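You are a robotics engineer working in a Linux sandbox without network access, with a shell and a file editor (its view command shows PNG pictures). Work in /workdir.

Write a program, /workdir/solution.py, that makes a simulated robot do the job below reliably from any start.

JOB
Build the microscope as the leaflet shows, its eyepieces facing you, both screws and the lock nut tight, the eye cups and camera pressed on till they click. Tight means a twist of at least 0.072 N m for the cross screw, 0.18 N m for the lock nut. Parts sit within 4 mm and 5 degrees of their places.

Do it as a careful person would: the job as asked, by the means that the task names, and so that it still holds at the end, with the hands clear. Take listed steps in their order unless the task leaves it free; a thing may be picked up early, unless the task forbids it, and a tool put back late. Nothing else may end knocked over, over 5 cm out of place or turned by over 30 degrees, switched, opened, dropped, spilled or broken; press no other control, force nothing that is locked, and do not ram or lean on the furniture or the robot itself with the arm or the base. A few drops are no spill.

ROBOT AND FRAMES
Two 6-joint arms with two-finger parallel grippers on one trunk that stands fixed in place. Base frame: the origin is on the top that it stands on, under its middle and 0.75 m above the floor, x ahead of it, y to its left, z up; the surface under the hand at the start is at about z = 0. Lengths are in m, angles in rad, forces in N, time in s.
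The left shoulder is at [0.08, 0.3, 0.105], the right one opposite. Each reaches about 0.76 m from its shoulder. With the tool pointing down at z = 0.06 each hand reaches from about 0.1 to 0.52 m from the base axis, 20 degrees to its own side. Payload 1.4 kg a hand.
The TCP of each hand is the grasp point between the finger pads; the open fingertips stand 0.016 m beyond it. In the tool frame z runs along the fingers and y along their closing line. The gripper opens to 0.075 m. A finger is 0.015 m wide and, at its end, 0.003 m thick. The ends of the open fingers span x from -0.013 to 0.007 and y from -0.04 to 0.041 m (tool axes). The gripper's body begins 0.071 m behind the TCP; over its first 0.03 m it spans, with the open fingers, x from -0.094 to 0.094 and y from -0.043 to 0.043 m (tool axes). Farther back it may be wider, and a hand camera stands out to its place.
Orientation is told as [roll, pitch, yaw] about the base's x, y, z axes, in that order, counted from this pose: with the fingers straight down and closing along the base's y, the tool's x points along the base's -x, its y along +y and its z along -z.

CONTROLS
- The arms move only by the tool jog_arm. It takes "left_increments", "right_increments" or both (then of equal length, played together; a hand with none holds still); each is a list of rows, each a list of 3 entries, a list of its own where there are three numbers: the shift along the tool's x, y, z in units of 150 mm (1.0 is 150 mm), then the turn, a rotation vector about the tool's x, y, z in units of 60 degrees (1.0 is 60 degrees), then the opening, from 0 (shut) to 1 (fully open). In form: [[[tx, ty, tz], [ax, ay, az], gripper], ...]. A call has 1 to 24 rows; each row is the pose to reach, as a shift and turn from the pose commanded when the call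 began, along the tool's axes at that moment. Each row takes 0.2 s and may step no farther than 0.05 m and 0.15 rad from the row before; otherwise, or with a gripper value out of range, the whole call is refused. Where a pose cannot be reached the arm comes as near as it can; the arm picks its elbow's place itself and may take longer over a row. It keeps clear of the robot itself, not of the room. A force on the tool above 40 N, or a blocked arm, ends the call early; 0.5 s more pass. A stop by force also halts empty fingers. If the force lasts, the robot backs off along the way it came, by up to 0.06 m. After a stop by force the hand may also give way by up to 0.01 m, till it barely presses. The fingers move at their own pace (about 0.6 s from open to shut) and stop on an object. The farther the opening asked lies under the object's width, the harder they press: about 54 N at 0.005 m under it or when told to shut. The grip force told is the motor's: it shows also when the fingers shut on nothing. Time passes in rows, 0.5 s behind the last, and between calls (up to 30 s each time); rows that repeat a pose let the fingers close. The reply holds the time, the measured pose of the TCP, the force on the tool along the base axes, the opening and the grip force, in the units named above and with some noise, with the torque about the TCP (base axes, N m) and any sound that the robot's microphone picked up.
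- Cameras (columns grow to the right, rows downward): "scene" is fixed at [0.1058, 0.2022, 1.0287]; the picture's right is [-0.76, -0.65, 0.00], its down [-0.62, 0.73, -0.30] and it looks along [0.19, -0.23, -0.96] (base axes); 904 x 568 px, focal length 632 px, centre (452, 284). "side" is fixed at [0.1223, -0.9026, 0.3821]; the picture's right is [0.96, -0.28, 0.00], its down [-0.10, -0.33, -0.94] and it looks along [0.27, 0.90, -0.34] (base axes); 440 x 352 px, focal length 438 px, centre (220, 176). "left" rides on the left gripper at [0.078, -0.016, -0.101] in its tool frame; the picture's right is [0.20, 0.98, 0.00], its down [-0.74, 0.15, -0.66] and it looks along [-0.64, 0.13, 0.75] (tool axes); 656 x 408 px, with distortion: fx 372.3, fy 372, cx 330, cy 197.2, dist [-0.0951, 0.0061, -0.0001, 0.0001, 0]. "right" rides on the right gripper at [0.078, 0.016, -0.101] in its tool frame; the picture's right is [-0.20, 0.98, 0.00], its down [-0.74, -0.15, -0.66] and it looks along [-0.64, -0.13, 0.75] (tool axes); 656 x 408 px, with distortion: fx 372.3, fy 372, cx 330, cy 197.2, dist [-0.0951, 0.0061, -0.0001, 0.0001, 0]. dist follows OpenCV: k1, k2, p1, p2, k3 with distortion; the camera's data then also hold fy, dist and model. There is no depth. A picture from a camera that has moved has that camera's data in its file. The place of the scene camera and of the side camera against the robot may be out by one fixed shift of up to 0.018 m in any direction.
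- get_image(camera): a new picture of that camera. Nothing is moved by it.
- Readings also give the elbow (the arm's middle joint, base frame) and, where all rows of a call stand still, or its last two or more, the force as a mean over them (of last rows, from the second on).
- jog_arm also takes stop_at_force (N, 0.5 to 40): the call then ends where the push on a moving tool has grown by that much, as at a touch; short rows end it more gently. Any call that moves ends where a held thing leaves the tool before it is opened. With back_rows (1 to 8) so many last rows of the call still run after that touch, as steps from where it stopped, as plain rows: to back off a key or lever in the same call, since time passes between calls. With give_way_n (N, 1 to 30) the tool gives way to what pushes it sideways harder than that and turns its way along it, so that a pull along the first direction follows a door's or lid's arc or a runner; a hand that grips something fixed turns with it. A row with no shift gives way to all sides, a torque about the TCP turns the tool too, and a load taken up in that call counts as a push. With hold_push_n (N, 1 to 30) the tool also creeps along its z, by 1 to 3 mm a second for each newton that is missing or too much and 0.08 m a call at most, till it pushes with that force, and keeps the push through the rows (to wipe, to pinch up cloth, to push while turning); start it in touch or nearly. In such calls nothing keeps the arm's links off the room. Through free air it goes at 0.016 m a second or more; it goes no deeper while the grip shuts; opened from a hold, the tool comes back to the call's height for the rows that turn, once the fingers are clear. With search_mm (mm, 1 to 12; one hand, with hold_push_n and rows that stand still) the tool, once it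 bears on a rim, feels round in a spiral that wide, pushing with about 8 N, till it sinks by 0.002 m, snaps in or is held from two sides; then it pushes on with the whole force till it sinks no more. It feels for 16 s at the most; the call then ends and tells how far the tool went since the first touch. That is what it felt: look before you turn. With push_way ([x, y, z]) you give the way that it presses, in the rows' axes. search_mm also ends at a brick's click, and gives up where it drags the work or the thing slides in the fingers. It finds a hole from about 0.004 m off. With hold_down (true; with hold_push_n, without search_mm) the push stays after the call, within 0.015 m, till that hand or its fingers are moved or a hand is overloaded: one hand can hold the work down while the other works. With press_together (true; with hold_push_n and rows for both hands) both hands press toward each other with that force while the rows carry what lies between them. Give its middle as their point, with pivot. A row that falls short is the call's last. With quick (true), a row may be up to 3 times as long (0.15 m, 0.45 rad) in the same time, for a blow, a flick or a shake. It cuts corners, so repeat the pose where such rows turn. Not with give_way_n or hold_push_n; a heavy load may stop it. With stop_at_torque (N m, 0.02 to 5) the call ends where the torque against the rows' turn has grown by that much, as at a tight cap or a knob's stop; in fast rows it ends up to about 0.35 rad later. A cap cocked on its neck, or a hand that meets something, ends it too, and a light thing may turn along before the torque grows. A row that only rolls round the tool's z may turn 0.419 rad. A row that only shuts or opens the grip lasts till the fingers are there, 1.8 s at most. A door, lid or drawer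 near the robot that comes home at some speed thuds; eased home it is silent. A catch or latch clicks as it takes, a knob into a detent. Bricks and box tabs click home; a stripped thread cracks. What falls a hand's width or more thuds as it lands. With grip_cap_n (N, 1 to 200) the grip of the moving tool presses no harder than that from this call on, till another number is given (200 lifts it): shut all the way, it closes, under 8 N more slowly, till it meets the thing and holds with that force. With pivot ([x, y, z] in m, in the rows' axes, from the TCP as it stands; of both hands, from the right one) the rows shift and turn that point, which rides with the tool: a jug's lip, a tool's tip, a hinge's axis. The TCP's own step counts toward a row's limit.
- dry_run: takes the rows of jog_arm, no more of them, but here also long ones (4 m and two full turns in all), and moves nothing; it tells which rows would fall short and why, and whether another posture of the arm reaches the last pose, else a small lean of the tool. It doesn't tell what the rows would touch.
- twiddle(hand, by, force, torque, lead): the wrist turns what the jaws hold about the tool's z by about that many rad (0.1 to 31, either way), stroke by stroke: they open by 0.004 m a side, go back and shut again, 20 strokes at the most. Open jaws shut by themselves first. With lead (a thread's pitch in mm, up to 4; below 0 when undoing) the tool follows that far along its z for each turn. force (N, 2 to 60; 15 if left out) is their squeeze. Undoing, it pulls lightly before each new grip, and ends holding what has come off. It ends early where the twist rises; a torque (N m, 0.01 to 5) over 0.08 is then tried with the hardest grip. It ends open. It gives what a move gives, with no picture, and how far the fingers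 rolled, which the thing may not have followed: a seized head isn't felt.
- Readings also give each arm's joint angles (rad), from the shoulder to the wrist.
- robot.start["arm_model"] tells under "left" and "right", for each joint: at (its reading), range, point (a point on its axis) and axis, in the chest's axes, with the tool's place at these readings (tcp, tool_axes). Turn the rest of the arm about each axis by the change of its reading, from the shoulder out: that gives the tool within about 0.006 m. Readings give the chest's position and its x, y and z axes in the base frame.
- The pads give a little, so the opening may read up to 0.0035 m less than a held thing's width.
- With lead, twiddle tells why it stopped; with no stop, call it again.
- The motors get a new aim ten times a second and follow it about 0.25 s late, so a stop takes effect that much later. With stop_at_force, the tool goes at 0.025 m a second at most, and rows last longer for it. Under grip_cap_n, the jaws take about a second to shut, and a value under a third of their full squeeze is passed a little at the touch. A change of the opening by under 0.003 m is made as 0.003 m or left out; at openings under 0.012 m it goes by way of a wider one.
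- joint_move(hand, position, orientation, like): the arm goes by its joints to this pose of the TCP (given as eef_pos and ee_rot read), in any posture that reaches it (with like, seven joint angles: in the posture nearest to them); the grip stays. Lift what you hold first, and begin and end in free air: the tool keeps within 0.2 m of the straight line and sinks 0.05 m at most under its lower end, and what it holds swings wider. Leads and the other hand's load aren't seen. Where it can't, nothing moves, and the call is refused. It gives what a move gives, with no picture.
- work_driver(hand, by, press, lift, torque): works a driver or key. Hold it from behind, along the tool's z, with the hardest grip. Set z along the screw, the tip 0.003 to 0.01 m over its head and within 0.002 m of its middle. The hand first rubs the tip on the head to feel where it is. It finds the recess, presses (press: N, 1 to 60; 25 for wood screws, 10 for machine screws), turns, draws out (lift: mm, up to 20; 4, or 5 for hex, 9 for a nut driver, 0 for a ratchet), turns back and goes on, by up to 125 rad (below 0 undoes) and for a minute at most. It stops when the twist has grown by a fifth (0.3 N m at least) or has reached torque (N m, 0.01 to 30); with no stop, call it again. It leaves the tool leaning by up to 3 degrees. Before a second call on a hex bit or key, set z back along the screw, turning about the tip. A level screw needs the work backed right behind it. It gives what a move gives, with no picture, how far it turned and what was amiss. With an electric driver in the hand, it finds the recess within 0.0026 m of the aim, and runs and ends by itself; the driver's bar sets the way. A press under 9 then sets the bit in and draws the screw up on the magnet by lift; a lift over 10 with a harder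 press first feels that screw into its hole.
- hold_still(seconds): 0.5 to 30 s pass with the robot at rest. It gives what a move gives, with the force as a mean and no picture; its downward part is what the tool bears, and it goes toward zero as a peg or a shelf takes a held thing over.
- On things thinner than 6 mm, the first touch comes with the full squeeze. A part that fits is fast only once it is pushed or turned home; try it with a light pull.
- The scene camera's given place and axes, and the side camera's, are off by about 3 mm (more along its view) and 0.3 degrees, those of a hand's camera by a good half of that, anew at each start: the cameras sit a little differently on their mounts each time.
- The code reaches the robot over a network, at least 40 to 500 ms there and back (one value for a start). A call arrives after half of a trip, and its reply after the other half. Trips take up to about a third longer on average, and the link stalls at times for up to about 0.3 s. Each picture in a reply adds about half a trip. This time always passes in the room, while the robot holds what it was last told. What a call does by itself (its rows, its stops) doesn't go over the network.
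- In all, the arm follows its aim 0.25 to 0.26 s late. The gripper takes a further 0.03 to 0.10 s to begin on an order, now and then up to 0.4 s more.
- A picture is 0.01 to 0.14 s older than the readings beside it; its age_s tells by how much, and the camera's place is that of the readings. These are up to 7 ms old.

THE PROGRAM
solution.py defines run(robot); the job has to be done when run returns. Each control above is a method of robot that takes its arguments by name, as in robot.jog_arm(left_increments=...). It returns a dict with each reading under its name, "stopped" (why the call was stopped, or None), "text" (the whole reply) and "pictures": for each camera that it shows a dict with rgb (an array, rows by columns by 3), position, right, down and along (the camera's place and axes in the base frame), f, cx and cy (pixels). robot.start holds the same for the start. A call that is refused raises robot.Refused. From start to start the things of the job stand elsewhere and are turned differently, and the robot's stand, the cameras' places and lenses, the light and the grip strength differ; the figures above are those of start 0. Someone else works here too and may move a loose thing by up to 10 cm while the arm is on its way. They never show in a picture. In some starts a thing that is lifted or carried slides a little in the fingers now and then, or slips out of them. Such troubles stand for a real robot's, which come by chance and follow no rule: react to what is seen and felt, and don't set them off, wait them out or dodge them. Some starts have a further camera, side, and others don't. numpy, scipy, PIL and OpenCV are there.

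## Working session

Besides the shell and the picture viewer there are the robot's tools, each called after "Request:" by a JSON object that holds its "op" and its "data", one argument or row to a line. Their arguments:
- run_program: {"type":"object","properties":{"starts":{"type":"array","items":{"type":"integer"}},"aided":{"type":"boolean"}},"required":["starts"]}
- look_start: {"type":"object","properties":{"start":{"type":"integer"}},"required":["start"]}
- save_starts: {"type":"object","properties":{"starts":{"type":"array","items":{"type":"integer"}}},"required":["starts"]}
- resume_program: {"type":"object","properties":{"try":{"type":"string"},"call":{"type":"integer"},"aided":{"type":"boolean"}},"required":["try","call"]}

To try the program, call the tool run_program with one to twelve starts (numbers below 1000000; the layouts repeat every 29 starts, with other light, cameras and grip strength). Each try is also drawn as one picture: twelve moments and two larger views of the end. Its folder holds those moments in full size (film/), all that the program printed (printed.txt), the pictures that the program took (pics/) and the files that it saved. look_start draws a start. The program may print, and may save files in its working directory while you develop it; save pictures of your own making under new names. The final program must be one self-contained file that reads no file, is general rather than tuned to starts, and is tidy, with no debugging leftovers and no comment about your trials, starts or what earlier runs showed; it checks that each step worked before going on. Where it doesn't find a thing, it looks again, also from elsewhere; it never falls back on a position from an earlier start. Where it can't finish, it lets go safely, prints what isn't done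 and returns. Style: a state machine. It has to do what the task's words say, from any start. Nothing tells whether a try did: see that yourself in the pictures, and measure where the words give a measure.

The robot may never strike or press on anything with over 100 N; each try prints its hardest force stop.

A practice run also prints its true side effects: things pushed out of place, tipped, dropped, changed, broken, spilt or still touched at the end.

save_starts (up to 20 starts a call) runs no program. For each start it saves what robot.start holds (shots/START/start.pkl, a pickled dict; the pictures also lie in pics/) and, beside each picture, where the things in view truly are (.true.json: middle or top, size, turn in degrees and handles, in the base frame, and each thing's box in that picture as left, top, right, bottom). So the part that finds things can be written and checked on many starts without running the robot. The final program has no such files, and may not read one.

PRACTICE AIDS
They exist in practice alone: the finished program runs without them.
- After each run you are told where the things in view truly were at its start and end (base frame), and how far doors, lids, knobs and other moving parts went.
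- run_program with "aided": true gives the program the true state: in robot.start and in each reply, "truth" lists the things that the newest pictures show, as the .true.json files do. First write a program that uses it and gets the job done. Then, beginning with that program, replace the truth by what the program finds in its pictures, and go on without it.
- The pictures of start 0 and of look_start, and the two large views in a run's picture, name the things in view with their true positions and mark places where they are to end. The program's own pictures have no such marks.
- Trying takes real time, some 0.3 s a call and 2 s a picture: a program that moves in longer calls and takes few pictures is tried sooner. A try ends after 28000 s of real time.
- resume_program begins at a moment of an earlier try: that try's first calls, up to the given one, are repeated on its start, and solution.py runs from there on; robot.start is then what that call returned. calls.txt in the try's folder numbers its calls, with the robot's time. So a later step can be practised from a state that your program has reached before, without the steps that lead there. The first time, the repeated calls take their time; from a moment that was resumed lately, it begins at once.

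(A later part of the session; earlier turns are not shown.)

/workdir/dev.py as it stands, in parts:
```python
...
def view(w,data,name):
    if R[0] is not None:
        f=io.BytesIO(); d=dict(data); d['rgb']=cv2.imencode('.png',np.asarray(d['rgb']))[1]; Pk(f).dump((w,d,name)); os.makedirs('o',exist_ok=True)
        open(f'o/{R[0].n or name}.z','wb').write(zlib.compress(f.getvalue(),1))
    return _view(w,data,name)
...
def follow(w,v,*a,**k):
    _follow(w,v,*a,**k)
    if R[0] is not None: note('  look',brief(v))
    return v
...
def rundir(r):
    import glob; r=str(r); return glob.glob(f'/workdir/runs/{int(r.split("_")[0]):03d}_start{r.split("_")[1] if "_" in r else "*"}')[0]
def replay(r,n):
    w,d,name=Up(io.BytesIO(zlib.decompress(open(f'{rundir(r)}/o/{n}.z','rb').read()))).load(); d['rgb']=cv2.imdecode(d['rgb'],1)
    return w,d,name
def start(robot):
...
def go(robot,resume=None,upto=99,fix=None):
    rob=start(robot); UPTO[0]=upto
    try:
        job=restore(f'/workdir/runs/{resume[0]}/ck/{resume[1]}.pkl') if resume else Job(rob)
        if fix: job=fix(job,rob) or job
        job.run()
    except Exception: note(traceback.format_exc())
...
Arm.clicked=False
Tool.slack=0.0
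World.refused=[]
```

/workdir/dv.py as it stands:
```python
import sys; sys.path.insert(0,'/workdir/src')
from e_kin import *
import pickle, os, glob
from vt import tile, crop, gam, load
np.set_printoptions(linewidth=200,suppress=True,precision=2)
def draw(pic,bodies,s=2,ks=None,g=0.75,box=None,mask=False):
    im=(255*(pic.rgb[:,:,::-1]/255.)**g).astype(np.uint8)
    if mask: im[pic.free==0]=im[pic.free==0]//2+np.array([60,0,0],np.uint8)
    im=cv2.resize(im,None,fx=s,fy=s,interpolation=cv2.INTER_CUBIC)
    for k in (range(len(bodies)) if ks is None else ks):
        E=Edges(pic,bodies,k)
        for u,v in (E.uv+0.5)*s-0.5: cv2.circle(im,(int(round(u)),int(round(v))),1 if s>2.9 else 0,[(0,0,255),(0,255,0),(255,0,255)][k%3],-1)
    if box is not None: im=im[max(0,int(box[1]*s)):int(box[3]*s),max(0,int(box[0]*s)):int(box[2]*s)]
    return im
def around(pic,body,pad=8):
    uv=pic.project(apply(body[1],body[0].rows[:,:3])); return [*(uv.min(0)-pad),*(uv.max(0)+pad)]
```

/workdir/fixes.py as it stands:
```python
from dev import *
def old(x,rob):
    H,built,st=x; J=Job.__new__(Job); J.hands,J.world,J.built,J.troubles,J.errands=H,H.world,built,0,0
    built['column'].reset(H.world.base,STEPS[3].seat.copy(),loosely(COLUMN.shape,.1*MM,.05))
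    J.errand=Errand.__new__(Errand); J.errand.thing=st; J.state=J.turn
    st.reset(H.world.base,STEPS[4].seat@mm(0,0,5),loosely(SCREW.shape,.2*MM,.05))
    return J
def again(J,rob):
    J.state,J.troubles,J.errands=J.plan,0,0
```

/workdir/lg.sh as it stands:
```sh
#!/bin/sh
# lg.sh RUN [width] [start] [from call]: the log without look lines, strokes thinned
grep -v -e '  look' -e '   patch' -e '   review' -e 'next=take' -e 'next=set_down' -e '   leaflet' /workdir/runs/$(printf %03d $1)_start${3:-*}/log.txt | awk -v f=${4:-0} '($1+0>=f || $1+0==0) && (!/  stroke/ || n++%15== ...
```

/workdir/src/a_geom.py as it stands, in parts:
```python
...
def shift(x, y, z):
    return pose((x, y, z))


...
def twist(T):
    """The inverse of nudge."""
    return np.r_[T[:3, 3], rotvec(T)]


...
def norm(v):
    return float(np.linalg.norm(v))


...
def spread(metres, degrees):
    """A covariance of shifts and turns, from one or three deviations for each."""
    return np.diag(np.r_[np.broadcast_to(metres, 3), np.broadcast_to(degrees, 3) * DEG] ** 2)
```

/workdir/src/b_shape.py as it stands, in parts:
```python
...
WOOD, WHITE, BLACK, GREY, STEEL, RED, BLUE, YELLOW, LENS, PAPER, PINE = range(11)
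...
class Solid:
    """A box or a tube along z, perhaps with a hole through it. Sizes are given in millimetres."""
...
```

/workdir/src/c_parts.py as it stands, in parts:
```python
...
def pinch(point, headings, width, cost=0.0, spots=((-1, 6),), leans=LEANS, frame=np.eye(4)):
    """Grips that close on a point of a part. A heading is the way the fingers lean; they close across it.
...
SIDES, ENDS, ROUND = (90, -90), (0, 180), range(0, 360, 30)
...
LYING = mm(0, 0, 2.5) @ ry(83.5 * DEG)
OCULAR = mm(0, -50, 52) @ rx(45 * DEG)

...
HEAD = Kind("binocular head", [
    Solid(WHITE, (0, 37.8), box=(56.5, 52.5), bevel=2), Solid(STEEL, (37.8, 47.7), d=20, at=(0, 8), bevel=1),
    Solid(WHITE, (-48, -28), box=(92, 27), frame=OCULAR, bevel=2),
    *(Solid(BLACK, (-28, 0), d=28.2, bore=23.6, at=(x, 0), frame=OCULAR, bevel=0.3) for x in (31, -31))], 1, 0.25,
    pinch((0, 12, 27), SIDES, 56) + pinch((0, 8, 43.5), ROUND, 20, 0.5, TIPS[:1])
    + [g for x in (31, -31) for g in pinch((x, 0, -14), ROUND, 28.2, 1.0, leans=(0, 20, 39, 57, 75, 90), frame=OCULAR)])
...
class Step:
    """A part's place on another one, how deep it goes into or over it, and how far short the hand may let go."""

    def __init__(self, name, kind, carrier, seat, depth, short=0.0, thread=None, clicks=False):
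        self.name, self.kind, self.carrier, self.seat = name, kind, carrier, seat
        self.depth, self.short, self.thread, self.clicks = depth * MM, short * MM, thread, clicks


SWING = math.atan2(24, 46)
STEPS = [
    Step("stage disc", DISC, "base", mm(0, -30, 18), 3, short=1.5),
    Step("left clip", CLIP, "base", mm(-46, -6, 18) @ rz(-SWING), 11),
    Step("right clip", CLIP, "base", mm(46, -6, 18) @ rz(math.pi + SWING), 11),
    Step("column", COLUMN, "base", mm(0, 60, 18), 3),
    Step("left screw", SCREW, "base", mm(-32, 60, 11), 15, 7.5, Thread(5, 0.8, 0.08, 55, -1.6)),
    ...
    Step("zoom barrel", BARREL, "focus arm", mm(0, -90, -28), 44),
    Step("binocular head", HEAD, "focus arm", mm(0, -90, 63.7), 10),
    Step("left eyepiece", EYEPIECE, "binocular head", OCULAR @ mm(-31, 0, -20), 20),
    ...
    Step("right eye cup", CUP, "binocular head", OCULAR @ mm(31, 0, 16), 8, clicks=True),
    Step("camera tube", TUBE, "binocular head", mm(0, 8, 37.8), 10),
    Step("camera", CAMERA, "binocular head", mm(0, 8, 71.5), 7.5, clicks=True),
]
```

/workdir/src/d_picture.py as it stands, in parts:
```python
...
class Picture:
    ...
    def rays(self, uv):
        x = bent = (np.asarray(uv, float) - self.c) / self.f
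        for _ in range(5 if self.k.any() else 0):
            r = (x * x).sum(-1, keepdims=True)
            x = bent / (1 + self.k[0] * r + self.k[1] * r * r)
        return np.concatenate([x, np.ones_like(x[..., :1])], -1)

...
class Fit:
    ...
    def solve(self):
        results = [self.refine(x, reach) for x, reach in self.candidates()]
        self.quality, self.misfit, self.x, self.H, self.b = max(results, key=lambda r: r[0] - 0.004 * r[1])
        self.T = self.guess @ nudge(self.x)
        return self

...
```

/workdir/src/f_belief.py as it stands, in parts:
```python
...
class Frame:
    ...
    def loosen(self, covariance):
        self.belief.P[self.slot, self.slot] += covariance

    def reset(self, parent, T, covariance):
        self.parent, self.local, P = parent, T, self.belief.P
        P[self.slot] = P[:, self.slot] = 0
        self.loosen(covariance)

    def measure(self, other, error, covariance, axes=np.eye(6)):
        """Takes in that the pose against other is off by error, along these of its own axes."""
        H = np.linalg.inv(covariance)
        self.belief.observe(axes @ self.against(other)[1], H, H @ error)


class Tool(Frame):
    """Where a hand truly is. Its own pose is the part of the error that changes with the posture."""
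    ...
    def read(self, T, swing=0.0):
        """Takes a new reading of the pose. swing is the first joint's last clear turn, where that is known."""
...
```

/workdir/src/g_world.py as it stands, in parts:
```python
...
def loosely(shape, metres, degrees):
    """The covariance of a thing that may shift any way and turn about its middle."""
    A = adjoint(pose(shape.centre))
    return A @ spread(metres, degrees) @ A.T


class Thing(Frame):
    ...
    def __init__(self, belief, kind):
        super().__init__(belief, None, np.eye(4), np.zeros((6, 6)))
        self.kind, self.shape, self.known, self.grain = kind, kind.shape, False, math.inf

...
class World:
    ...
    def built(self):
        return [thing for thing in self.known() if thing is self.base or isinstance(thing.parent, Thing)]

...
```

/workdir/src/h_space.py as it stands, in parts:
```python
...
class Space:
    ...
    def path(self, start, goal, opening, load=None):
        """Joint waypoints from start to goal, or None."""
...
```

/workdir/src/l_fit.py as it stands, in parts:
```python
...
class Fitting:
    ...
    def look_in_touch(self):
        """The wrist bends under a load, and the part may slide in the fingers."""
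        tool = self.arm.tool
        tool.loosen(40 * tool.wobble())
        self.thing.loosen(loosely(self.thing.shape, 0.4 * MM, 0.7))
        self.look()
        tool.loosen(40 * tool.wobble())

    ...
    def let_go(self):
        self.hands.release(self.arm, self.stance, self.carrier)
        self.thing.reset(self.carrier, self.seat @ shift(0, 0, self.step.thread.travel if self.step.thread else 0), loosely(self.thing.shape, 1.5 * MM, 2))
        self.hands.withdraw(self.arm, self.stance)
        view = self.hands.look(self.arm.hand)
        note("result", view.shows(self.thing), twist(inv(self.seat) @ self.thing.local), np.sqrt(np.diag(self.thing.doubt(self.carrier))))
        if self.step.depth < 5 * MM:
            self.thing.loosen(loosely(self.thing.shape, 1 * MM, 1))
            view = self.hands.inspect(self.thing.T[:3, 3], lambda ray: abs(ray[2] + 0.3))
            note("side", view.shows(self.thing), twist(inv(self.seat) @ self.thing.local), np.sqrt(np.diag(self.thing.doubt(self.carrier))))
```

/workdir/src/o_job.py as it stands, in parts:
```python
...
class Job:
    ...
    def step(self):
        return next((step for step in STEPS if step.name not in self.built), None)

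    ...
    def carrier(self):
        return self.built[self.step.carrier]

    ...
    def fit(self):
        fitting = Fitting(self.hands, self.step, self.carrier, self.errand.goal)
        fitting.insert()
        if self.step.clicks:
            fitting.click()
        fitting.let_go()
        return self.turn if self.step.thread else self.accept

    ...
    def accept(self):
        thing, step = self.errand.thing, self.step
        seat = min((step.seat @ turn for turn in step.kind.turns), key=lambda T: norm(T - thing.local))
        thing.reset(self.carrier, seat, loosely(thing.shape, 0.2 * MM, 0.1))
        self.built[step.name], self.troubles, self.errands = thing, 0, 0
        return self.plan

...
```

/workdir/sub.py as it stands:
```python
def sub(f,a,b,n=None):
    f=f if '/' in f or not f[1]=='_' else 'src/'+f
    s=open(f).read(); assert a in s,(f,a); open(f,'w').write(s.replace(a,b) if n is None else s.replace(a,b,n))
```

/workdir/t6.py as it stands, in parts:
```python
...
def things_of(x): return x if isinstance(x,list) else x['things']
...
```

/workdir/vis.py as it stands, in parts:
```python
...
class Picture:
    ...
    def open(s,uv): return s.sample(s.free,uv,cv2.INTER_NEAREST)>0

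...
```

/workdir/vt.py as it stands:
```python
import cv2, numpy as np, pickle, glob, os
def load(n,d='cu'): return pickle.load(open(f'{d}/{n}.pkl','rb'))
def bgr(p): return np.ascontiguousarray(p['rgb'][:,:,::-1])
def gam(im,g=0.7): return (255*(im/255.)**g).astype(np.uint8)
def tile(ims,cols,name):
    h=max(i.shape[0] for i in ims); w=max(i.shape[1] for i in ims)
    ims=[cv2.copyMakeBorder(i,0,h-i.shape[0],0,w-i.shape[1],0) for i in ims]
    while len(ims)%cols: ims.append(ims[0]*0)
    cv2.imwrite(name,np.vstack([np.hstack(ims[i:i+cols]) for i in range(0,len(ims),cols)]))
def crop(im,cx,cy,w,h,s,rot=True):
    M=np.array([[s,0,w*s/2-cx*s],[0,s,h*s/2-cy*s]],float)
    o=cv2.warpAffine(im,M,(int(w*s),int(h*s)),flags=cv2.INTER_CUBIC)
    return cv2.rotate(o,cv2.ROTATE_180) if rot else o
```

Request:
{"op": "resume_program", "data": {
  "try": "044_start1",
  "call": 1023
}}

```text
start 1: the program ran to its end; ended at 2486 s after 219 calls; force stops 0; side effects: none; picture: runs/046_start1/film.png
truly, at the start (base frame, m): microscope base middle [0.361, -0.376, 0.015], turned -92.0 degrees; stage disc middle [0.166, -0.244, 0.004], turned 85.0 degrees; stage clip middle [0.087, -0.442, 0.009], turned -126.0 degrees; stage clip middle [0.15, -0.45, 0.009], turned 165.0 degrees; upright column middle [0.607, -0.025, 0.089], turned -122.0 degrees; long spacer middle [0.137, -0.125, 0.035], turned 121.0 degrees; ring lamp middle [0.422, -0.201, 0.01], turned 177.0 degrees; short spacer middle [0.478, -0.041, 0.01], turned 79.0 degrees; focus arm middle [0.253, -0.194, 0.025], turned -179.0 degrees; zoom barrel middle [0.471, -0.511, 0.051], turned 90.0 degrees; binocular head middle [0.546, -0.698, 0.031], turned 175.0 degrees; eyepiece middle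 [0.214, -0.631, 0.022], turned -93.0 degrees; eyepiece middle [0.41, -0.546, 0.022], turned -99.0 degrees; camera tube middle [0.3, -0.55, 0.021], turned 162.0 degrees; cross screw middle [0.517, -0.628, 0.004], turned 10.0 degrees; cross screw middle [0.31, -0.627, 0.004], turned 24.0 degrees
truly, at the end (base frame, m): microscope base middle [0.361, -0.376, 0.015], turned -92.0 degrees; stage disc middle [0.331, -0.375, 0.022], turned 80.0 degrees; stage clip middle [0.35, -0.342, 0.027], turned -119.0 degrees; stage clip middle [0.348, -0.409, 0.027], turned 116.0 degrees; upright column middle [0.421, -0.379, 0.107], turned 88.0 degrees; long spacer middle [0.421, -0.379, 0.061], turned 88.0 degrees; ring lamp middle [0.362, -0.377, 0.106], turned -92.0 degrees; short spacer middle [0.421, -0.379, 0.126], turned 88.0 degrees; focus arm middle [0.369, -0.377, 0.161], turned -92.0 degrees; zoom barrel middle [0.332, -0.376, 0.159], turned 87.0 degrees; binocular head middle [0.321, -0.377, 0.231], turned -81.0 degrees; eyepiece middle [0.125, -0.226, 0.014], turned 79.0 degrees; eyepiece middle [0.282, -0.412, 0.261], turned 60.0 degrees; camera tube middle [0.3, -0.55, 0.021], turned 162.0 degrees; cross screw middle [0.422, -0.346, 0.02], turned 85.0 degrees; lock nut middle [0.421, -0.379, 0.194], turned -102.0 degrees
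```

```bash
cd /workdir; ./lg.sh 46 170 | grep -v -e nudged -e '== ' | head -70
```

```text
1023 errand binocular head binocular head True r c0.5 l27 w56 h-46 z32 r c1.5 l27 w56 h-2 z32 b1.0 [0.339 -0.378]
1039 grip binocular head 0.0557 [-0.4 -0.4 -0.4|-0.2 -0.2 0.1]
1049 hover [-0.0 -0.1 12.7|-0.0 0.0 0.5] [0.5 0.4 0.3|0.2 0.2 0.2] [1.6 0.9 -4.5]
1050 probe [-0.1 0.4 -0.6|0.9 -0.1 0.5] [-3.4 1.1 10.6]
1051 seen [0.3 0.6 1.2|1.3 -0.8 -0.6] [-3.4 1.1 10.6]
1052    ! the right tool went since the first touch: [-0.001, 0.004, 0.0004]
1053 seen [-5.1 -1.6 2.6|0.7 0.4 -1.1] [-3.9 3.7 11.1]
1060    held up [1.67 2.68 0.0911]
1061 hover [3.3 -1.1 12.6|-0.0 -0.6 0.5] [1.0 1.4 1.3|0.3 0.3 0.3] [-3.1 1.2 -2.2]
1062    ! the right tool went since the first touch: [0.0015, 0.0048, 0.0002]
1063 seen [0.2 0.2 2.7|0.7 -2.0 -0.0] [-2.7 0.9 0.2]
1067 hover [-0.0 0.3 12.8|-0.0 -0.3 -0.2] [0.8 1.6 1.5|0.4 0.2 0.2] [-4.2 -0.2 -1.1]
1068    ! the right tool went since the first touch: [0.006, -0.0024, -0.0095]
1069 seen [2.1 6.6 -6.9|-0.5 1.1 0.7] [-2.3 1 3.4]
1071 home [0.3 5.4 2.3|0.6 -0.7 0.7] [-1.8 0.7 10.5]
1075 result False [0.0 0.0 0.0|0.0 0.0 0.0] [1.9 1.8 1.6|2.0 2.0 2.0]
1075 errand left eyepiece eyepiece True r c0.4 l10 w28 h-60 z40 r c1.1 l10 w28 h-5 z40 b0.6 [0.304 -0.346]
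1085 grip eyepiece 0.0266 [0.3 0.2 1.0|0.3 0.2 -0.0]
1095 hover [0.1 0.2 22.7|0.0 -0.3 -0.0] [0.5 0.5 0.5|0.3 0.3 0.5] [0.8 0.7 -1.6]
1096 probe [-0.5 0.7 -5.9|0.2 -0.2 -0.1] [-3.4 -0.7 3.2]
1097 seen [-3.7 0.8 -1.6|-0.0 -0.7 -0.6] [-3.4 -0.7 3.2]
1098    ! the right tool went since the first touch: [0.0078, -0.0229, -0.032] / stopped in row 2 (right hand): it sank and bears again, or is held from two sides
1099 seen [-12.0 -24.5 -33.4|-1.0 -1.4 -0.6] [-2.6 1.1 1.2]
1101 home [-5.1 -3.5 -5.6|-0.8 1.1 -0.1] [-0.9 -0.5 -4.1]
1102    ! heard: thud, thud
1105 result False [0.0 0.0 0.0|0.0 0.0 0.0] [1.7 1.7 1.5|2.0 2.0 2.0]
1105 errand right eyepiece eyepiece True r c0.5 l0 w28 h99 z40 r c1.2 l0 w28 h-2 z40 b0.6 [0.302 -0.407]
1114    held up [-0.17 1.02 -0.144]
1116 grip eyepiece 0.0266 [-0.5 0.5 0.4|0.0 -0.2 0.0]
1124    held up [0.747 0.576 1.25]
1125 hover [-1.1 0.9 24.0|-0.1 -0.1 -0.3] [0.4 0.4 0.5|0.3 0.3 0.5] [-0.4 0.6 3.8]
1126 probe [-2.9 -6.1 -4.2|-1.4 0.3 0.2] [-3.2 -1 4.2]
1127 seen [-2.3 -6.6 -2.8|-1.7 -0.1 0.7] [-3.2 -1 4.2]
1129 home [4.5 -12.3 1.8|-2.9 -0.5 1.8] [-2.7 -2.1 7]
1133 result False [0.0 0.0 0.0|0.0 0.0 0.0] [1.7 1.7 1.5|2.0 2.0 2.0]
1133 errand left eye cup eye cup True r c0.5 l0 w34 h-91 z19 r c1.2 l0 w34 h-2 z19 b0.6 [0.279 -0.345]
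1141 grip eye cup 0.0204 [0.4 -0.7 0.7|0.0 0.0 -0.0]
1143 TROUBLE the eye cup is not in its place
1145 errand left eye cup eye cup True r c0.5 l0 w34 h-52 z19 r c1.2 l0 w34 h-2 z19 b0.6 [0.279 -0.345]
1151 grip eye cup 0.0204 [0.4 0.1 0.2|0.3 0.1 -0.4]
1153 TROUBLE the eye cup is not in its place
1155 errand left eye cup eye cup True r c0.5 l0 w34 h-59 z19 r c1.2 l0 w34 h-2 z19 b0.6 [0.279 -0.345]
1162 grip eye cup 0.0204 [-0.4 0.3 0.2|0.2 0.1 -0.5]
1164 TROUBLE the eye cup is not in its place
1166 errand left eye cup eye cup True r c0.5 l0 w34 h-98 z19 r c1.2 l0 w34 h-2 z19 b0.6 [0.279 -0.345]
1173 grip eye cup 0.0204 [-0.7 0.4 0.7|0.0 0.1 -0.2]
1175 TROUBLE the eye cup is not in its place
1177 errand left eye cup eye cup True r c0.5 l0 w34 h-81 z19 r c1.2 l0 w34 h-2 z19 b0.6 [0.279 -0.345]
1186 grip eye cup 0.0204 [0.1 0.2 0.6|0.3 0.3 -0.2]
1188 TROUBLE the eye cup is not in its place
1190 errand left eye cup eye cup True r c0.5 l0 w34 h-60 z19 r c1.2 l0 w34 h-2 z19 b0.6 [0.279 -0.345]
1196 grip eye cup 0.0204 [0.5 0.3 -0.1|0.3 0.1 -0.3]
1198 TROUBLE the eye cup is not in its place
1200 errand left eye cup eye cup True r c0.5 l0 w34 h-76 z19 r c1.2 l0 w34 h-2 z19 b0.6 [0.279 -0.345]
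1207 grip eye cup 0.0204 [0.0 -0.3 0.2|0.2 0.1 -0.3]
1209 TROUBLE the eye cup is not in its place
1211 errand left eye cup eye cup True r c0.5 l0 w34 h-52 z19 r c1.2 l0 w34 h-2 z19 b0.6 [0.279 -0.345]
1218 grip eye cup 0.0204 [-0.2 0.2 0.2|0.2 0.2 -0.4]
1220 TROUBLE the eye cup is not in its place
1222 errand left eye cup eye cup True r c0.5 l0 w34 h-96 z19 r c1.2 l0 w34 h-2 z19 b0.6 [0.279 -0.345]
1230 grip eye cup 0.0204 [-0.1 0.3 0.6|0.2 -0.1 -0.3]
1232 TROUBLE the eye cup is not in its place
1234 errand left eye cup eye cup True r c0.5 l0 w34 h-71 z19 r c1.2 l0 w34 h-2 z19 b0.6 [0.279 -0.345]
1240 grip eye cup 0.0204 [0.8 0.3 -0.2|0.2 -0.0 -0.2]
1242 TROUBLE the eye cup is not in its place
```

```bash
cd /workdir; grep -E '^(104[0-9]|10[5-7][0-9]) ' runs/046_start1/log.txt | grep -e look -e nudged| cut -c1-120; python3 ov.py 46 1043 1051 1053 1075 -s 1.0 >/dev/null
```

```text
1042   look head:272/0.58 eyepi:69/0.81 camer:39/0.72 barre:28/0.16
1045   look head:273/0.57 eyepi:79/0.82 barre:40/0.09 camer:25/0.84
1051   look head:273/0.62 eyepi:73/0.80 barre:40/0.09 camer:20/0.82
1053   look head:263/0.59 eyepi:83/0.78 barre:42/0.11 camer:17/0.87
1055   look head:263/0.59 eyepi:84/0.78 barre:43/0.14 camer:19/0.87
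1057   look head:263/0.59 eyepi:79/0.82 barre:22/0.15 camer:7/0.84
1063   look head:263/0.61 eyepi:64/0.80 barre:36/0.10 camer:27/0.78
1065   look head:263/0.61 eyepi:60/0.79 barre:39/0.05 camer:27/0.76
1067   look head:263/0.60 eyepi:81/0.82 barre:38/0.09 camer:21/0.83
1069   look head:262/0.62 eyepi:89/0.79 barre:38/0.11 base:7/0.63
1071   look head:264/0.61 eyepi:75/0.81 barre:37/0.12
1075   look head:328/0.43 camer:68/0.84 eyepi:67/0.81 base:9/0.23 barre:20/0.01
1078   look eyepi:115/0.67 camer:71/0.72 tube:41/0.74Traceback (most recent call last):
  File "/workdir/ov.py", line 10, in <module>
    w,d,name=replay(a[0],n); v=w.view(d,name)
             ~~~~~~^^^^^^^^
  File "/workdir/dev.py", line 63, in replay
    w,d,name=Up(io.BytesIO(zlib.decompress(open(f'{rundir(r)}/o/{n}.z','rb').read()))).load(); d['rgb']=cv2.imdecode(d['rgb'],1)
                                           ~~~~^^^^^^^^^^^^^^^^^^^^^^^^^^^^^
FileNotFoundError: [Errno 2] No such file or directory: '/workdir/runs/046_start1/o/1043.z'
```

```bash
cd /workdir; python3 ov.py 46 1042 1051 1075 1094 -s 1.0 >/dev/null || grep -E '^(109[0-9]) ' runs/046_start1/log.txt | grep look | cut -c1-100
```

```text
1091   look head:255/0.16 eyepi:81/0.70 camer:70/0.82 barre:67/0.17 eyepi:17/0.63 arm:12/0.16
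1097   look head:254/0.58 barre:88/0.16 camer:70/0.80 eyepi:83/0.72 eyepi:36/0.69 arm:28/0.29
1099   look barre:169/0.81 head:154/0.11 eyepi:83/0.54 camer:74/0.68 arm:50/0.43 eyepi:44/0.74Traceback (most recent call last):
  File "/workdir/ov.py", line 10, in <module>
    w,d,name=replay(a[0],n); v=w.view(d,name)
             ~~~~~~^^^^^^^^
  File "/workdir/dev.py", line 63, in replay
    w,d,name=Up(io.BytesIO(zlib.decompress(open(f'{rundir(r)}/o/{n}.z','rb').read()))).load(); d['rgb']=cv2.imdecode(d['rgb'],1)
                                           ~~~~^^^^^^^^^^^^^^^^^^^^^^^^^^^^^
FileNotFoundError: [Errno 2] No such file or directory: '/workdir/runs/046_start1/o/1094.z'
```

View /workdir/v/a.png

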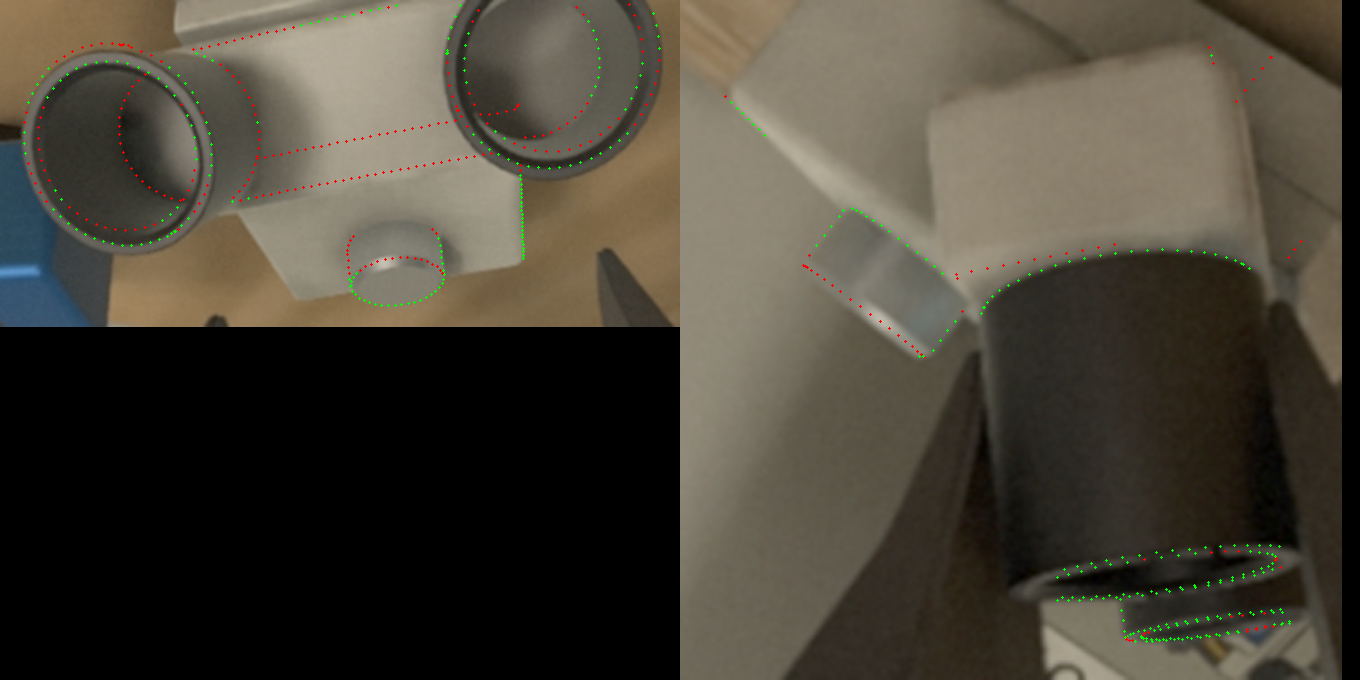

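```bash
cd /workdir; python3 - <<'E'
from sub import sub
sub('./dev.py','''def replay(r,n):
''','''def replay(r,n):
    while str(n).isdigit() and int(n)>0 and not os.path.exists(f'{rundir(r)}/o/{n}.z'): n=int(n)-1
''')
E
python3 ov.py 46 1042 1051 1075 1091 -s 1.0 >/dev/null
```

```text
(no output)
```

View /workdir/v/a.png

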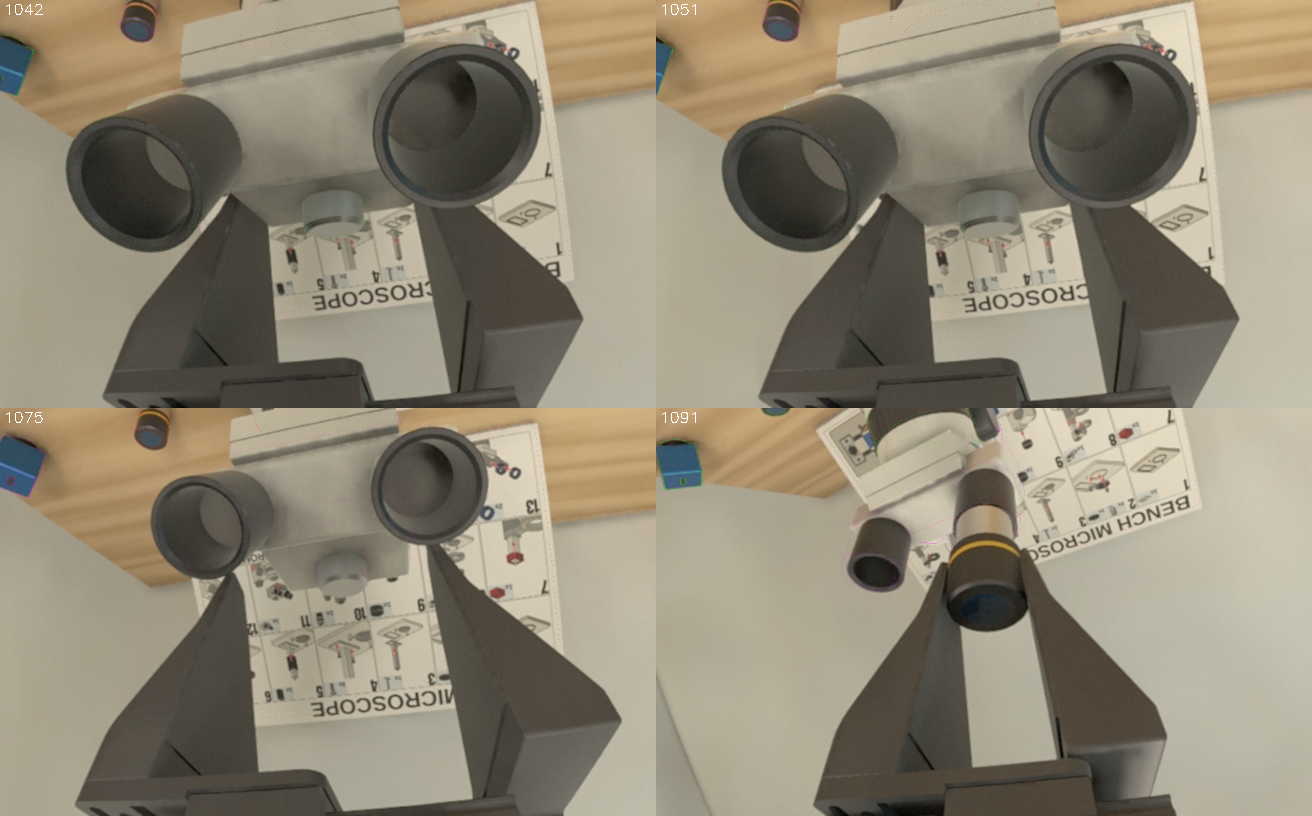

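```bash
cd /workdir; S=1.3 python3 t34.py head 46:1097 46:1075 44:1002 44:1023
```

```text
  nudged camera 0.02222 0.7951 [-12.8 -7.8 -2.9|0.0 0.4 -1.2]
  nudged eyepiece 0.06527 0.6948 [-9.0 2.7 -0.4|0.1 0.1 -0.0]
1097 0.58 free 0.72 [1.1 1.8 0.3|0.1 0.4 -0.4] [0.4 0.4 0.2|0.2 0.2 0.2]
1075 0.43 free 0.44 [-0.2 2.0 1.5|-1.6 -0.4 1.6] [2.1 2.2 2.0|2.0 2.0 2.0]
1002 0.85 free 0.85 [-0.0 0.2 -0.0|0.3 -0.1 0.1] [0.3 0.2 0.2|0.1 0.1 0.1]Traceback (most recent call last):
  File "/workdir/t34.py", line 7, in <module>
    t=min((t for t in v.amount if sys.argv[1] in t.kind.name),key=lambda t:norm(t.T[:3,3]-v.camera.T[:3,3]))
ValueError: min() iterable argument is empty
```

View /workdir/v/a.png

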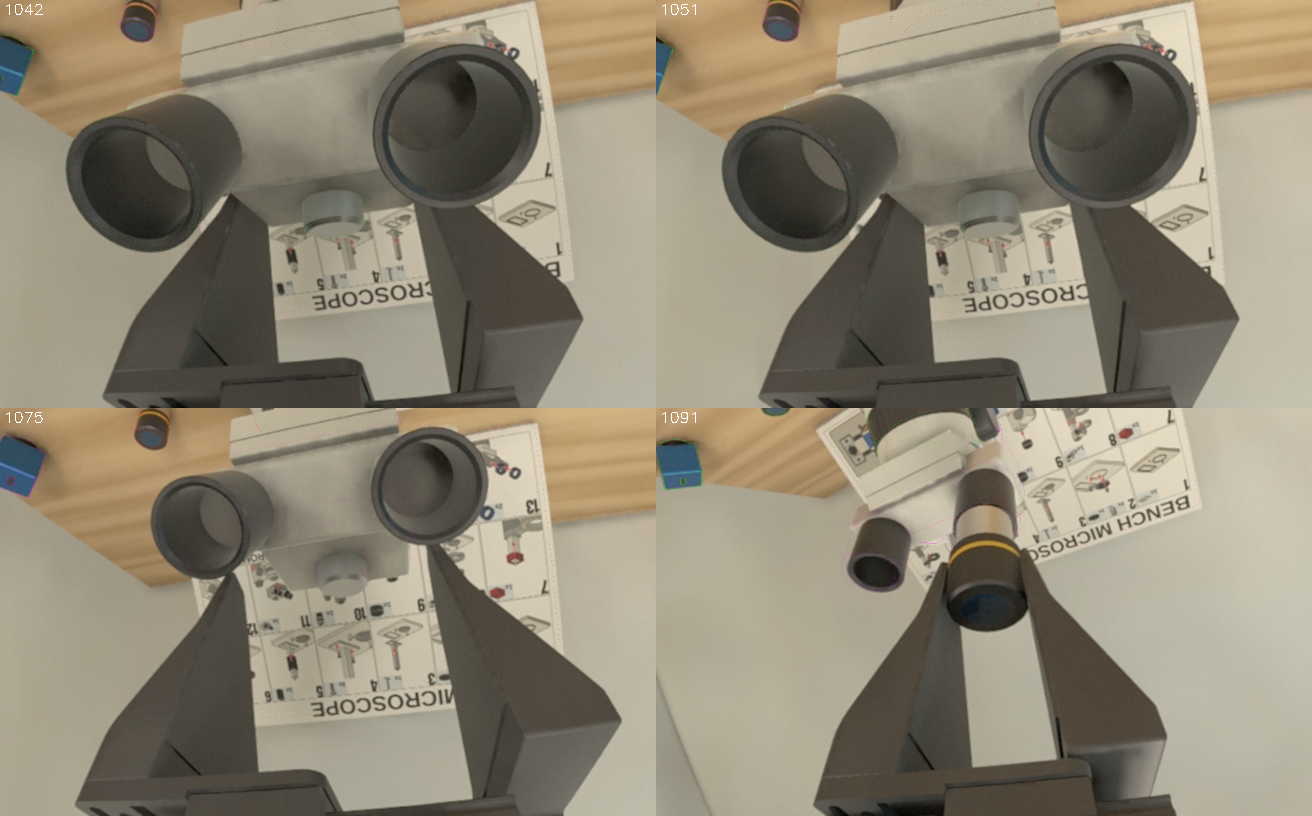

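```bash
cd /workdir; echo "if os.getcwd()=='/workdir' and os.path.exists('v/a.png'): os.remove('v/a.png')" >> dev.py; S=1.3 python3 t34.py head 46:1097 44:1002 >/dev/null
```

```text
(no output)
```

View /workdir/v/a.png

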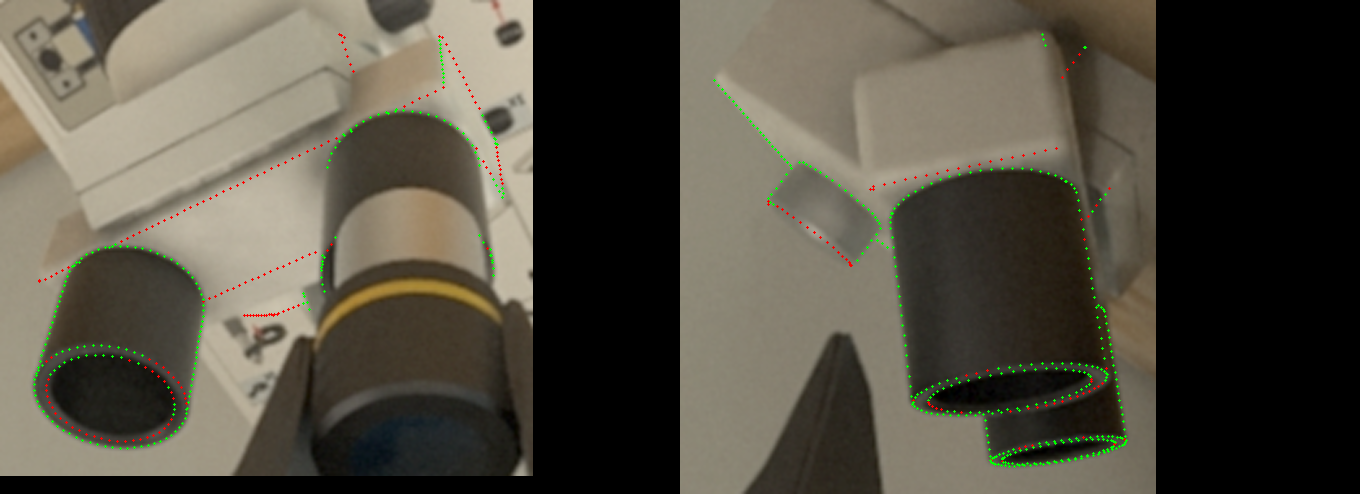

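```bash
cd /workdir; cat > t35.py <<'E'
from dev import *
def bp(r,n,kind,pts):
    w,d,name=replay(r,n); v=w.view(d,name); w.follow(v); t=next(t for t in v.amount if t.kind is kind)
    f=w.fit(v,t,loosely(t.shape,1.5*MM,1.5)).solve(); B=inv(f.T)
    for u,vv,ax,val in pts:
        ray=B[:3,:3]@v.picture.rays([[u,vv]])[0]; o=B[:3,3]; print((u,vv),((o+ray*(val*MM-o[ax])/ray[ax])*1e3).round(1))
bp('46',1042,HEAD,[(181,76,0,28.25),(404,40,0,-28.25),(181,57,0,28.25),(403,22,0,-28.25),(186,22,0,28.25),(270,222,0,28.25)])
bp('46',1042,HEAD,[(181,76,0,-28.25),(404,40,0,28.25),(181,57,0,-28.25),(403,22,0,28.25),(186,22,0,-28.25),(270,222,0,-28.25)])
print([t for t in things_of(json.load(open('shots/1/pics/000_scene.true.json'))) if 'head' in t['name']])
E
python3 t35.py
```

```text
(181, 76) [ 28.2 -40.4  17.2]
(404, 40) [-28.2 -33.9  14.8]
(181, 57) [ 28.2 -41.1  11.5]
(403, 22) [-28.3 -38.5  13.4]
(186, 22) [ 28.2 -40.3  -2.1]
(270, 222) [28.2 29.5 34.1]
(181, 76) [ -28.2 -129.6  106.4]
(404, 40) [  28.2 -324.   288.4]
(181, 57) [ -28.2 -129.4  108.3]
(403, 22) [  28.2 -310.3  292.5]
(186, 22) [ -28.2 -129.6  112.9]
(270, 222) [ -28.2 -153.2  100.7]
[{'name': 'binocular head', 'centre': [0.546, -0.698, 0.031], 'size': [0.092, 0.086, 0.062], 'yaw': 175.0, 'tilt': 0, 'foot_top_z': [0.0, 0.062], 'box': [501, 94, 559, 140]}]
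```

```bash
cd /workdir; python3 - <<'E'
from sub import sub
sub('c_parts.py','''    Solid(WHITE, (-48, -28), box=(92, 27), frame=OCULAR, bevel=2),
''','''    Solid(WHITE, (-48, -28), box=(92, 27), frame=OCULAR, bevel=2), Solid(WHITE, (0, 18), box=(56.4, 20), at=(0, -30), bevel=1),
''')
sub('c_parts.py','''    """A part's place on another one, how deep it goes into or over it, and how far short the hand may let go."""

    def __init__(self, name, kind, carrier, seat, depth, short=0.0, thread=None, clicks=False):
        self.name, self.kind, self.carrier, self.seat = name, kind, carrier, seat
        self.depth, self.short, self.thread, self.clicks = depth * MM, short * MM, thread, clicks
''','''    """A part's place on another one, how deep it goes into or over it, and how far short the hand may let go.

    A part that spins is free to turn in its seat."""

    def __init__(self, name, kind, carrier, seat, depth, short=0.0, thread=None, clicks=False, spins=False):
        self.name, self.kind, self.carrier, self.seat = name, kind, carrier, seat
        self.depth, self.short, self.thread, self.clicks, self.spins = depth * MM, short * MM, thread, clicks, spins
        self.play = spread(0.25 * MM, np.array([0.3, 0.3, 4 if spins else 0.7 if kind.folds else 0.1]))
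''')
sub('c_parts.py','''rz(-SWING), 11)''','''rz(-SWING), 11, spins=True)''')
sub('c_parts.py','''rz(math.pi + SWING), 11)''','''rz(math.pi + SWING), 11, spins=True)''')
sub('c_parts.py','''HEAD, "focus arm", mm(0, -90, 63.7), 10)''','''HEAD, "zoom barrel", mm(0, 0, 91.7), 10, spins=True)''')
sub('c_parts.py','''7.5, clicks=True)''','''7.5, clicks=True, spins=True)''')
# origin of the head on its socket
sub('c_parts.py','''OCULAR = mm(0, -50, 52)''','''OCULAR = mm(0, -43.5, 52)''')
sub('c_parts.py','''box=(56.5, 52.5), bevel=2), Solid(STEEL, (37.8, 47.7), d=20, at=(0, 8), bevel=1),''','''box=(56.5, 52.5), at=(0, 6.5), bevel=2), Solid(STEEL, (37.8, 47.7), d=20, at=(0, 14.5), bevel=1),''')
sub('c_parts.py','''at=(0, -30), bevel=1),
    *(Solid(BLACK, (-28''','''at=(0, -23.5), bevel=1),
    *(Solid(BLACK, (-28''')
sub('c_parts.py','''pinch((0, 12, 27), SIDES, 56) + pinch((0, 8, 43.5)''','''pinch((0, 18, 27), SIDES, 56) + pinch((0, 14.5, 43.5)''')
sub('c_parts.py','''mm(0, 8, 37.8)''','''mm(0, 14.5, 37.8)''')
sub('c_parts.py','''mm(0, 8, 71.5)''','''mm(0, 14.5, 71.5)''')
sub('g_world.py','''self.kind, self.shape, self.known, self.grain = kind, kind.shape, False, math.inf''','''self.kind, self.shape, self.known, self.grain, self.play = kind, kind.shape, False, math.inf, np.zeros((6, 6))''')
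sub('l_fit.py','''        self.thing.loosen(loosely(self.thing.shape, 0.4 * MM, 0.7))
''','''        self.thing.loosen(loosely(self.thing.shape, 0.4 * MM, 0.7))
        self.carrier.loosen(self.carrier.play / 2)
''')
sub('l_fit.py','''        self.thing.reset(self.carrier, self.seat @ shift(0, 0, self.step.thread.travel if self.step.thread else 0), loosely(self.thing.shape, 1.5 * MM, 2))
''','''        self.thing.reset(self.carrier, self.step.seat @ shift(0, 0, self.step.thread.travel if self.step.thread else 0),
                         loosely(self.thing.shape, 1.5 * MM, np.array([2, 2, 2 if self.step.kind.folds else 0.1])))
''')
s=open('src/l_fit.py').read().replace('twist(inv(self.seat) @ self.thing.local)','twist(inv(self.step.seat) @ self.thing.local)'); open('src/l_fit.py','w').write(s)
sub('o_job.py','''        seat = min((step.seat @ turn for turn in step.kind.turns), key=lambda T: norm(T - thing.local))
        thing.reset(self.carrier, seat, loosely(thing.shape, 0.2 * MM, 0.1))
''','''        thing.measure(self.carrier, twist(inv(thing.local) @ step.seat), step.play)
        thing.play = step.play
''')
sub('./dev.py','''Tool.slack=0.0''','''Thing.play=np.zeros((6,6))
Tool.slack=0.0''')
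E
cat >> fixes.py <<'E'
def head1(J,rob):
    again(J,rob); w=J.world
    h=next(t for t in w.things if t.kind is HEAD); h.local=h.local@mm(0,-6.5,0)
    J.built['zoom barrel'].local=STEPS[11].seat.copy()
E
./rs.sh 044_start1 1023 15 head1; python3 t6.py 1 2 | grep -e start -e head | cut -c1-170
```

```text
start 1 [ 0.36 -0.38] -92.0
  binocular head  298  58 2.5s r c1.5 l45 w56 h-2 z31 b1.1 | r c2.1 l0 w28 h-2 z46 b0.6 | r c2.1 l0 w28 h-2 z46 b0.6  L: l c3.5 l75 w28 h-60 z40 b2.0
start 2 [ 0.37 -0.15] -90.0
  binocular head  298  65 3.2s r c1.5 l45 w56 h0 z31 b1.1 | r c2.0 l20 w28 h27^ z46 b0.5 | r c2.0 l39 w28 h49^ z46 b0.5  L: l c2.1 l39 w28 h-59^ z47 b0.5
```

Request:
{"op": "resume_program", "data": {
  "try": "044_start1",
  "call": 1023
}}

```text
start 1: the program ran to its end; ended at 2234 s after 112 calls; force stops 0; side effects: none; picture: runs/047_start1/film.png
truly, at the start (base frame, m): microscope base middle [0.361, -0.376, 0.015], turned -92.0 degrees; stage disc middle [0.166, -0.244, 0.004], turned 85.0 degrees; stage clip middle [0.087, -0.442, 0.009], turned -126.0 degrees; stage clip middle [0.15, -0.45, 0.009], turned 165.0 degrees; upright column middle [0.607, -0.025, 0.089], turned -122.0 degrees; long spacer middle [0.137, -0.125, 0.035], turned 121.0 degrees; ring lamp middle [0.422, -0.201, 0.01], turned 177.0 degrees; short spacer middle [0.478, -0.041, 0.01], turned 79.0 degrees; focus arm middle [0.253, -0.194, 0.025], turned -179.0 degrees; zoom barrel middle [0.471, -0.511, 0.051], turned 90.0 degrees; binocular head middle [0.546, -0.698, 0.031], turned 175.0 degrees; eyepiece middle [0.214, -0.631, 0.022], turned -93.0 degrees; eyepiece middle [0.41, -0.546, 0.022], turned -99.0 degrees; camera tube middle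 [0.3, -0.55, 0.021], turned 162.0 degrees; cross screw middle [0.517, -0.628, 0.004], turned 10.0 degrees; cross screw middle [0.31, -0.627, 0.004], turned 24.0 degrees
truly, at the end (base frame, m): microscope base middle [0.361, -0.376, 0.015], turned -92.0 degrees; stage disc middle [0.331, -0.375, 0.022], turned 80.0 degrees; stage clip middle [0.35, -0.342, 0.027], turned -119.0 degrees; stage clip middle [0.348, -0.409, 0.027], turned 116.0 degrees; upright column middle [0.421, -0.379, 0.107], turned 88.0 degrees; long spacer middle [0.421, -0.379, 0.061], turned 88.0 degrees; ring lamp middle [0.362, -0.377, 0.106], turned -92.0 degrees; short spacer middle [0.421, -0.379, 0.126], turned 88.0 degrees; focus arm middle [0.369, -0.377, 0.161], turned -92.0 degrees; zoom barrel middle [0.332, -0.376, 0.159], turned 87.0 degrees; binocular head middle [0.321, -0.374, 0.231], turned -96.0 degrees; eyepiece middle [0.29, -0.339, 0.253], turned -49.0 degrees; eyepiece middle [0.283, -0.401, 0.253], turned 98.0 degrees; camera tube middle [0.3, -0.55, 0.021], turned 162.0 degrees; cross screw middle [0.422, -0.346, 0.02], turned 85.0 degrees; lock nut middle [0.421, -0.379, 0.194], turned -102.0 degrees
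```

```bash
cd /workdir; ./lg.sh 47 170 | grep -v -e nudged -e '== .*=[^p]' | head -60
```

```text
1023 errand binocular head binocular head True r c1.9 l0 w28 h-46 z46 r c2.0 l0 w28 h-2 z46 b0.6 [0.339 -0.378]
1035 grip binocular head 0.0274 [0.2 -0.4 0.4|-0.0 0.2 0.3]
1046 hover [0.2 -0.1 13.2|-0.3 0.1 0.1] [0.4 0.3 0.3|0.2 0.2 0.2] [0.5 1 -5.7]
1047 probe [-0.9 0.3 -2.1|0.5 0.1 0.5] [-4.4 1.6 4.4]
1048 seen [-0.5 0.2 -0.7|1.2 0.6 0.6] [-4.4 1.6 4.4]
1049 seen [-0.6 0.1 -0.8|1.3 0.7 0.7] [-4.4 1.6 4.4]
1056    held up [0.223 0.509 1.3]
1057 hover [1.2 -0.6 11.9|-0.0 0.3 0.4] [0.5 0.3 0.4|0.2 0.2 0.2] [-1 0.9 -6]
1058 probe [-1.0 1.0 -2.3|1.0 0.5 1.0] [-5.2 -1.1 5]
1059 seen [-0.6 0.6 -0.5|1.3 0.4 0.9] [-5.2 -1.1 5]
1060 seen [-0.5 0.3 -0.4|1.5 0.4 1.2] [-5.2 -1.1 5]
1067 hover [0.2 -0.1 13.1|-0.3 0.1 0.1] [0.3 0.3 0.3|0.2 0.2 0.2] [-0.6 -0.9 -5.3]
1068 probe [-0.5 -1.3 -7.1|-0.5 0.2 -0.1] [1.5 -1 -0.4]
1069 seen [-1.3 -1.1 -7.2|-0.5 0.1 0.2] [1.5 -1 -0.4]
1071 home [-1.1 -0.3 0.6|0.0 -0.1 0.2] [-3 1.7 -0.1]
1075 result True [-1.1 -1.3 0.4|-0.2 0.4 -5.3] [0.3 0.3 0.4|0.2 0.2 0.2]
1075 errand left eyepiece eyepiece True r c0.4 l0 w28 h-118 z40 r c1.1 l0 w28 h-8 z40 b0.6 [0.314 -0.343]
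1083 grip eyepiece 0.0266 [-0.1 0.0 0.3|-0.4 -0.3 -0.0]
1096 hover [0.3 0.0 22.7|-0.3 0.0 -0.2] [0.3 0.5 0.4|0.3 0.3 0.5] [-0.1 0.4 -2]
1097 probe [-0.5 -0.1 -7.1|-0.4 0.1 -0.2] [0.7 -0.5 3.1]
1098 seen [-0.4 0.4 -7.0|-0.4 -0.3 -0.1] [0.7 -0.5 3.1]
1100 home [-0.1 0.3 -0.7|-0.5 -0.4 0.1] [-1.4 -0.8 1.7]
1104 result True [-0.2 -0.6 -0.6|-1.1 0.7 0.0] [0.5 0.5 0.5|0.7 0.8 0.1]
1104 errand right eyepiece eyepiece True r c0.5 l10 w28 h45^ z40 r c1.1 l10 w28 h-22 z40 b0.5 [0.305 -0.404]
1113 grip eyepiece 0.0266 [0.2 -0.1 0.1|0.1 0.5 -0.0]
1127 hover [0.3 0.1 22.2|-0.3 0.3 -0.0] [0.6 0.4 0.5|0.3 0.3 0.5] [0.1 0.6 -1.3]
1128 probe [0.4 0.1 -6.5|-0.1 0.3 -0.1] [0.4 0.2 0.8]
1129 seen [-0.0 -0.3 -5.8|-0.1 -0.4 -0.0] [0.4 0.2 0.8]
1131 home [0.2 -0.1 -0.2|0.4 -1.5 -0.9] [-1.7 2.9 3.9]
1135 result True [-0.4 0.2 -0.5|0.2 -0.5 0.0] [0.5 0.5 0.5|0.7 0.7 0.1]
```

```bash
cd /workdir; python3 ov.py 47 1071 1075 -s 0.8 >/dev/null
```

```text
(no output)
```

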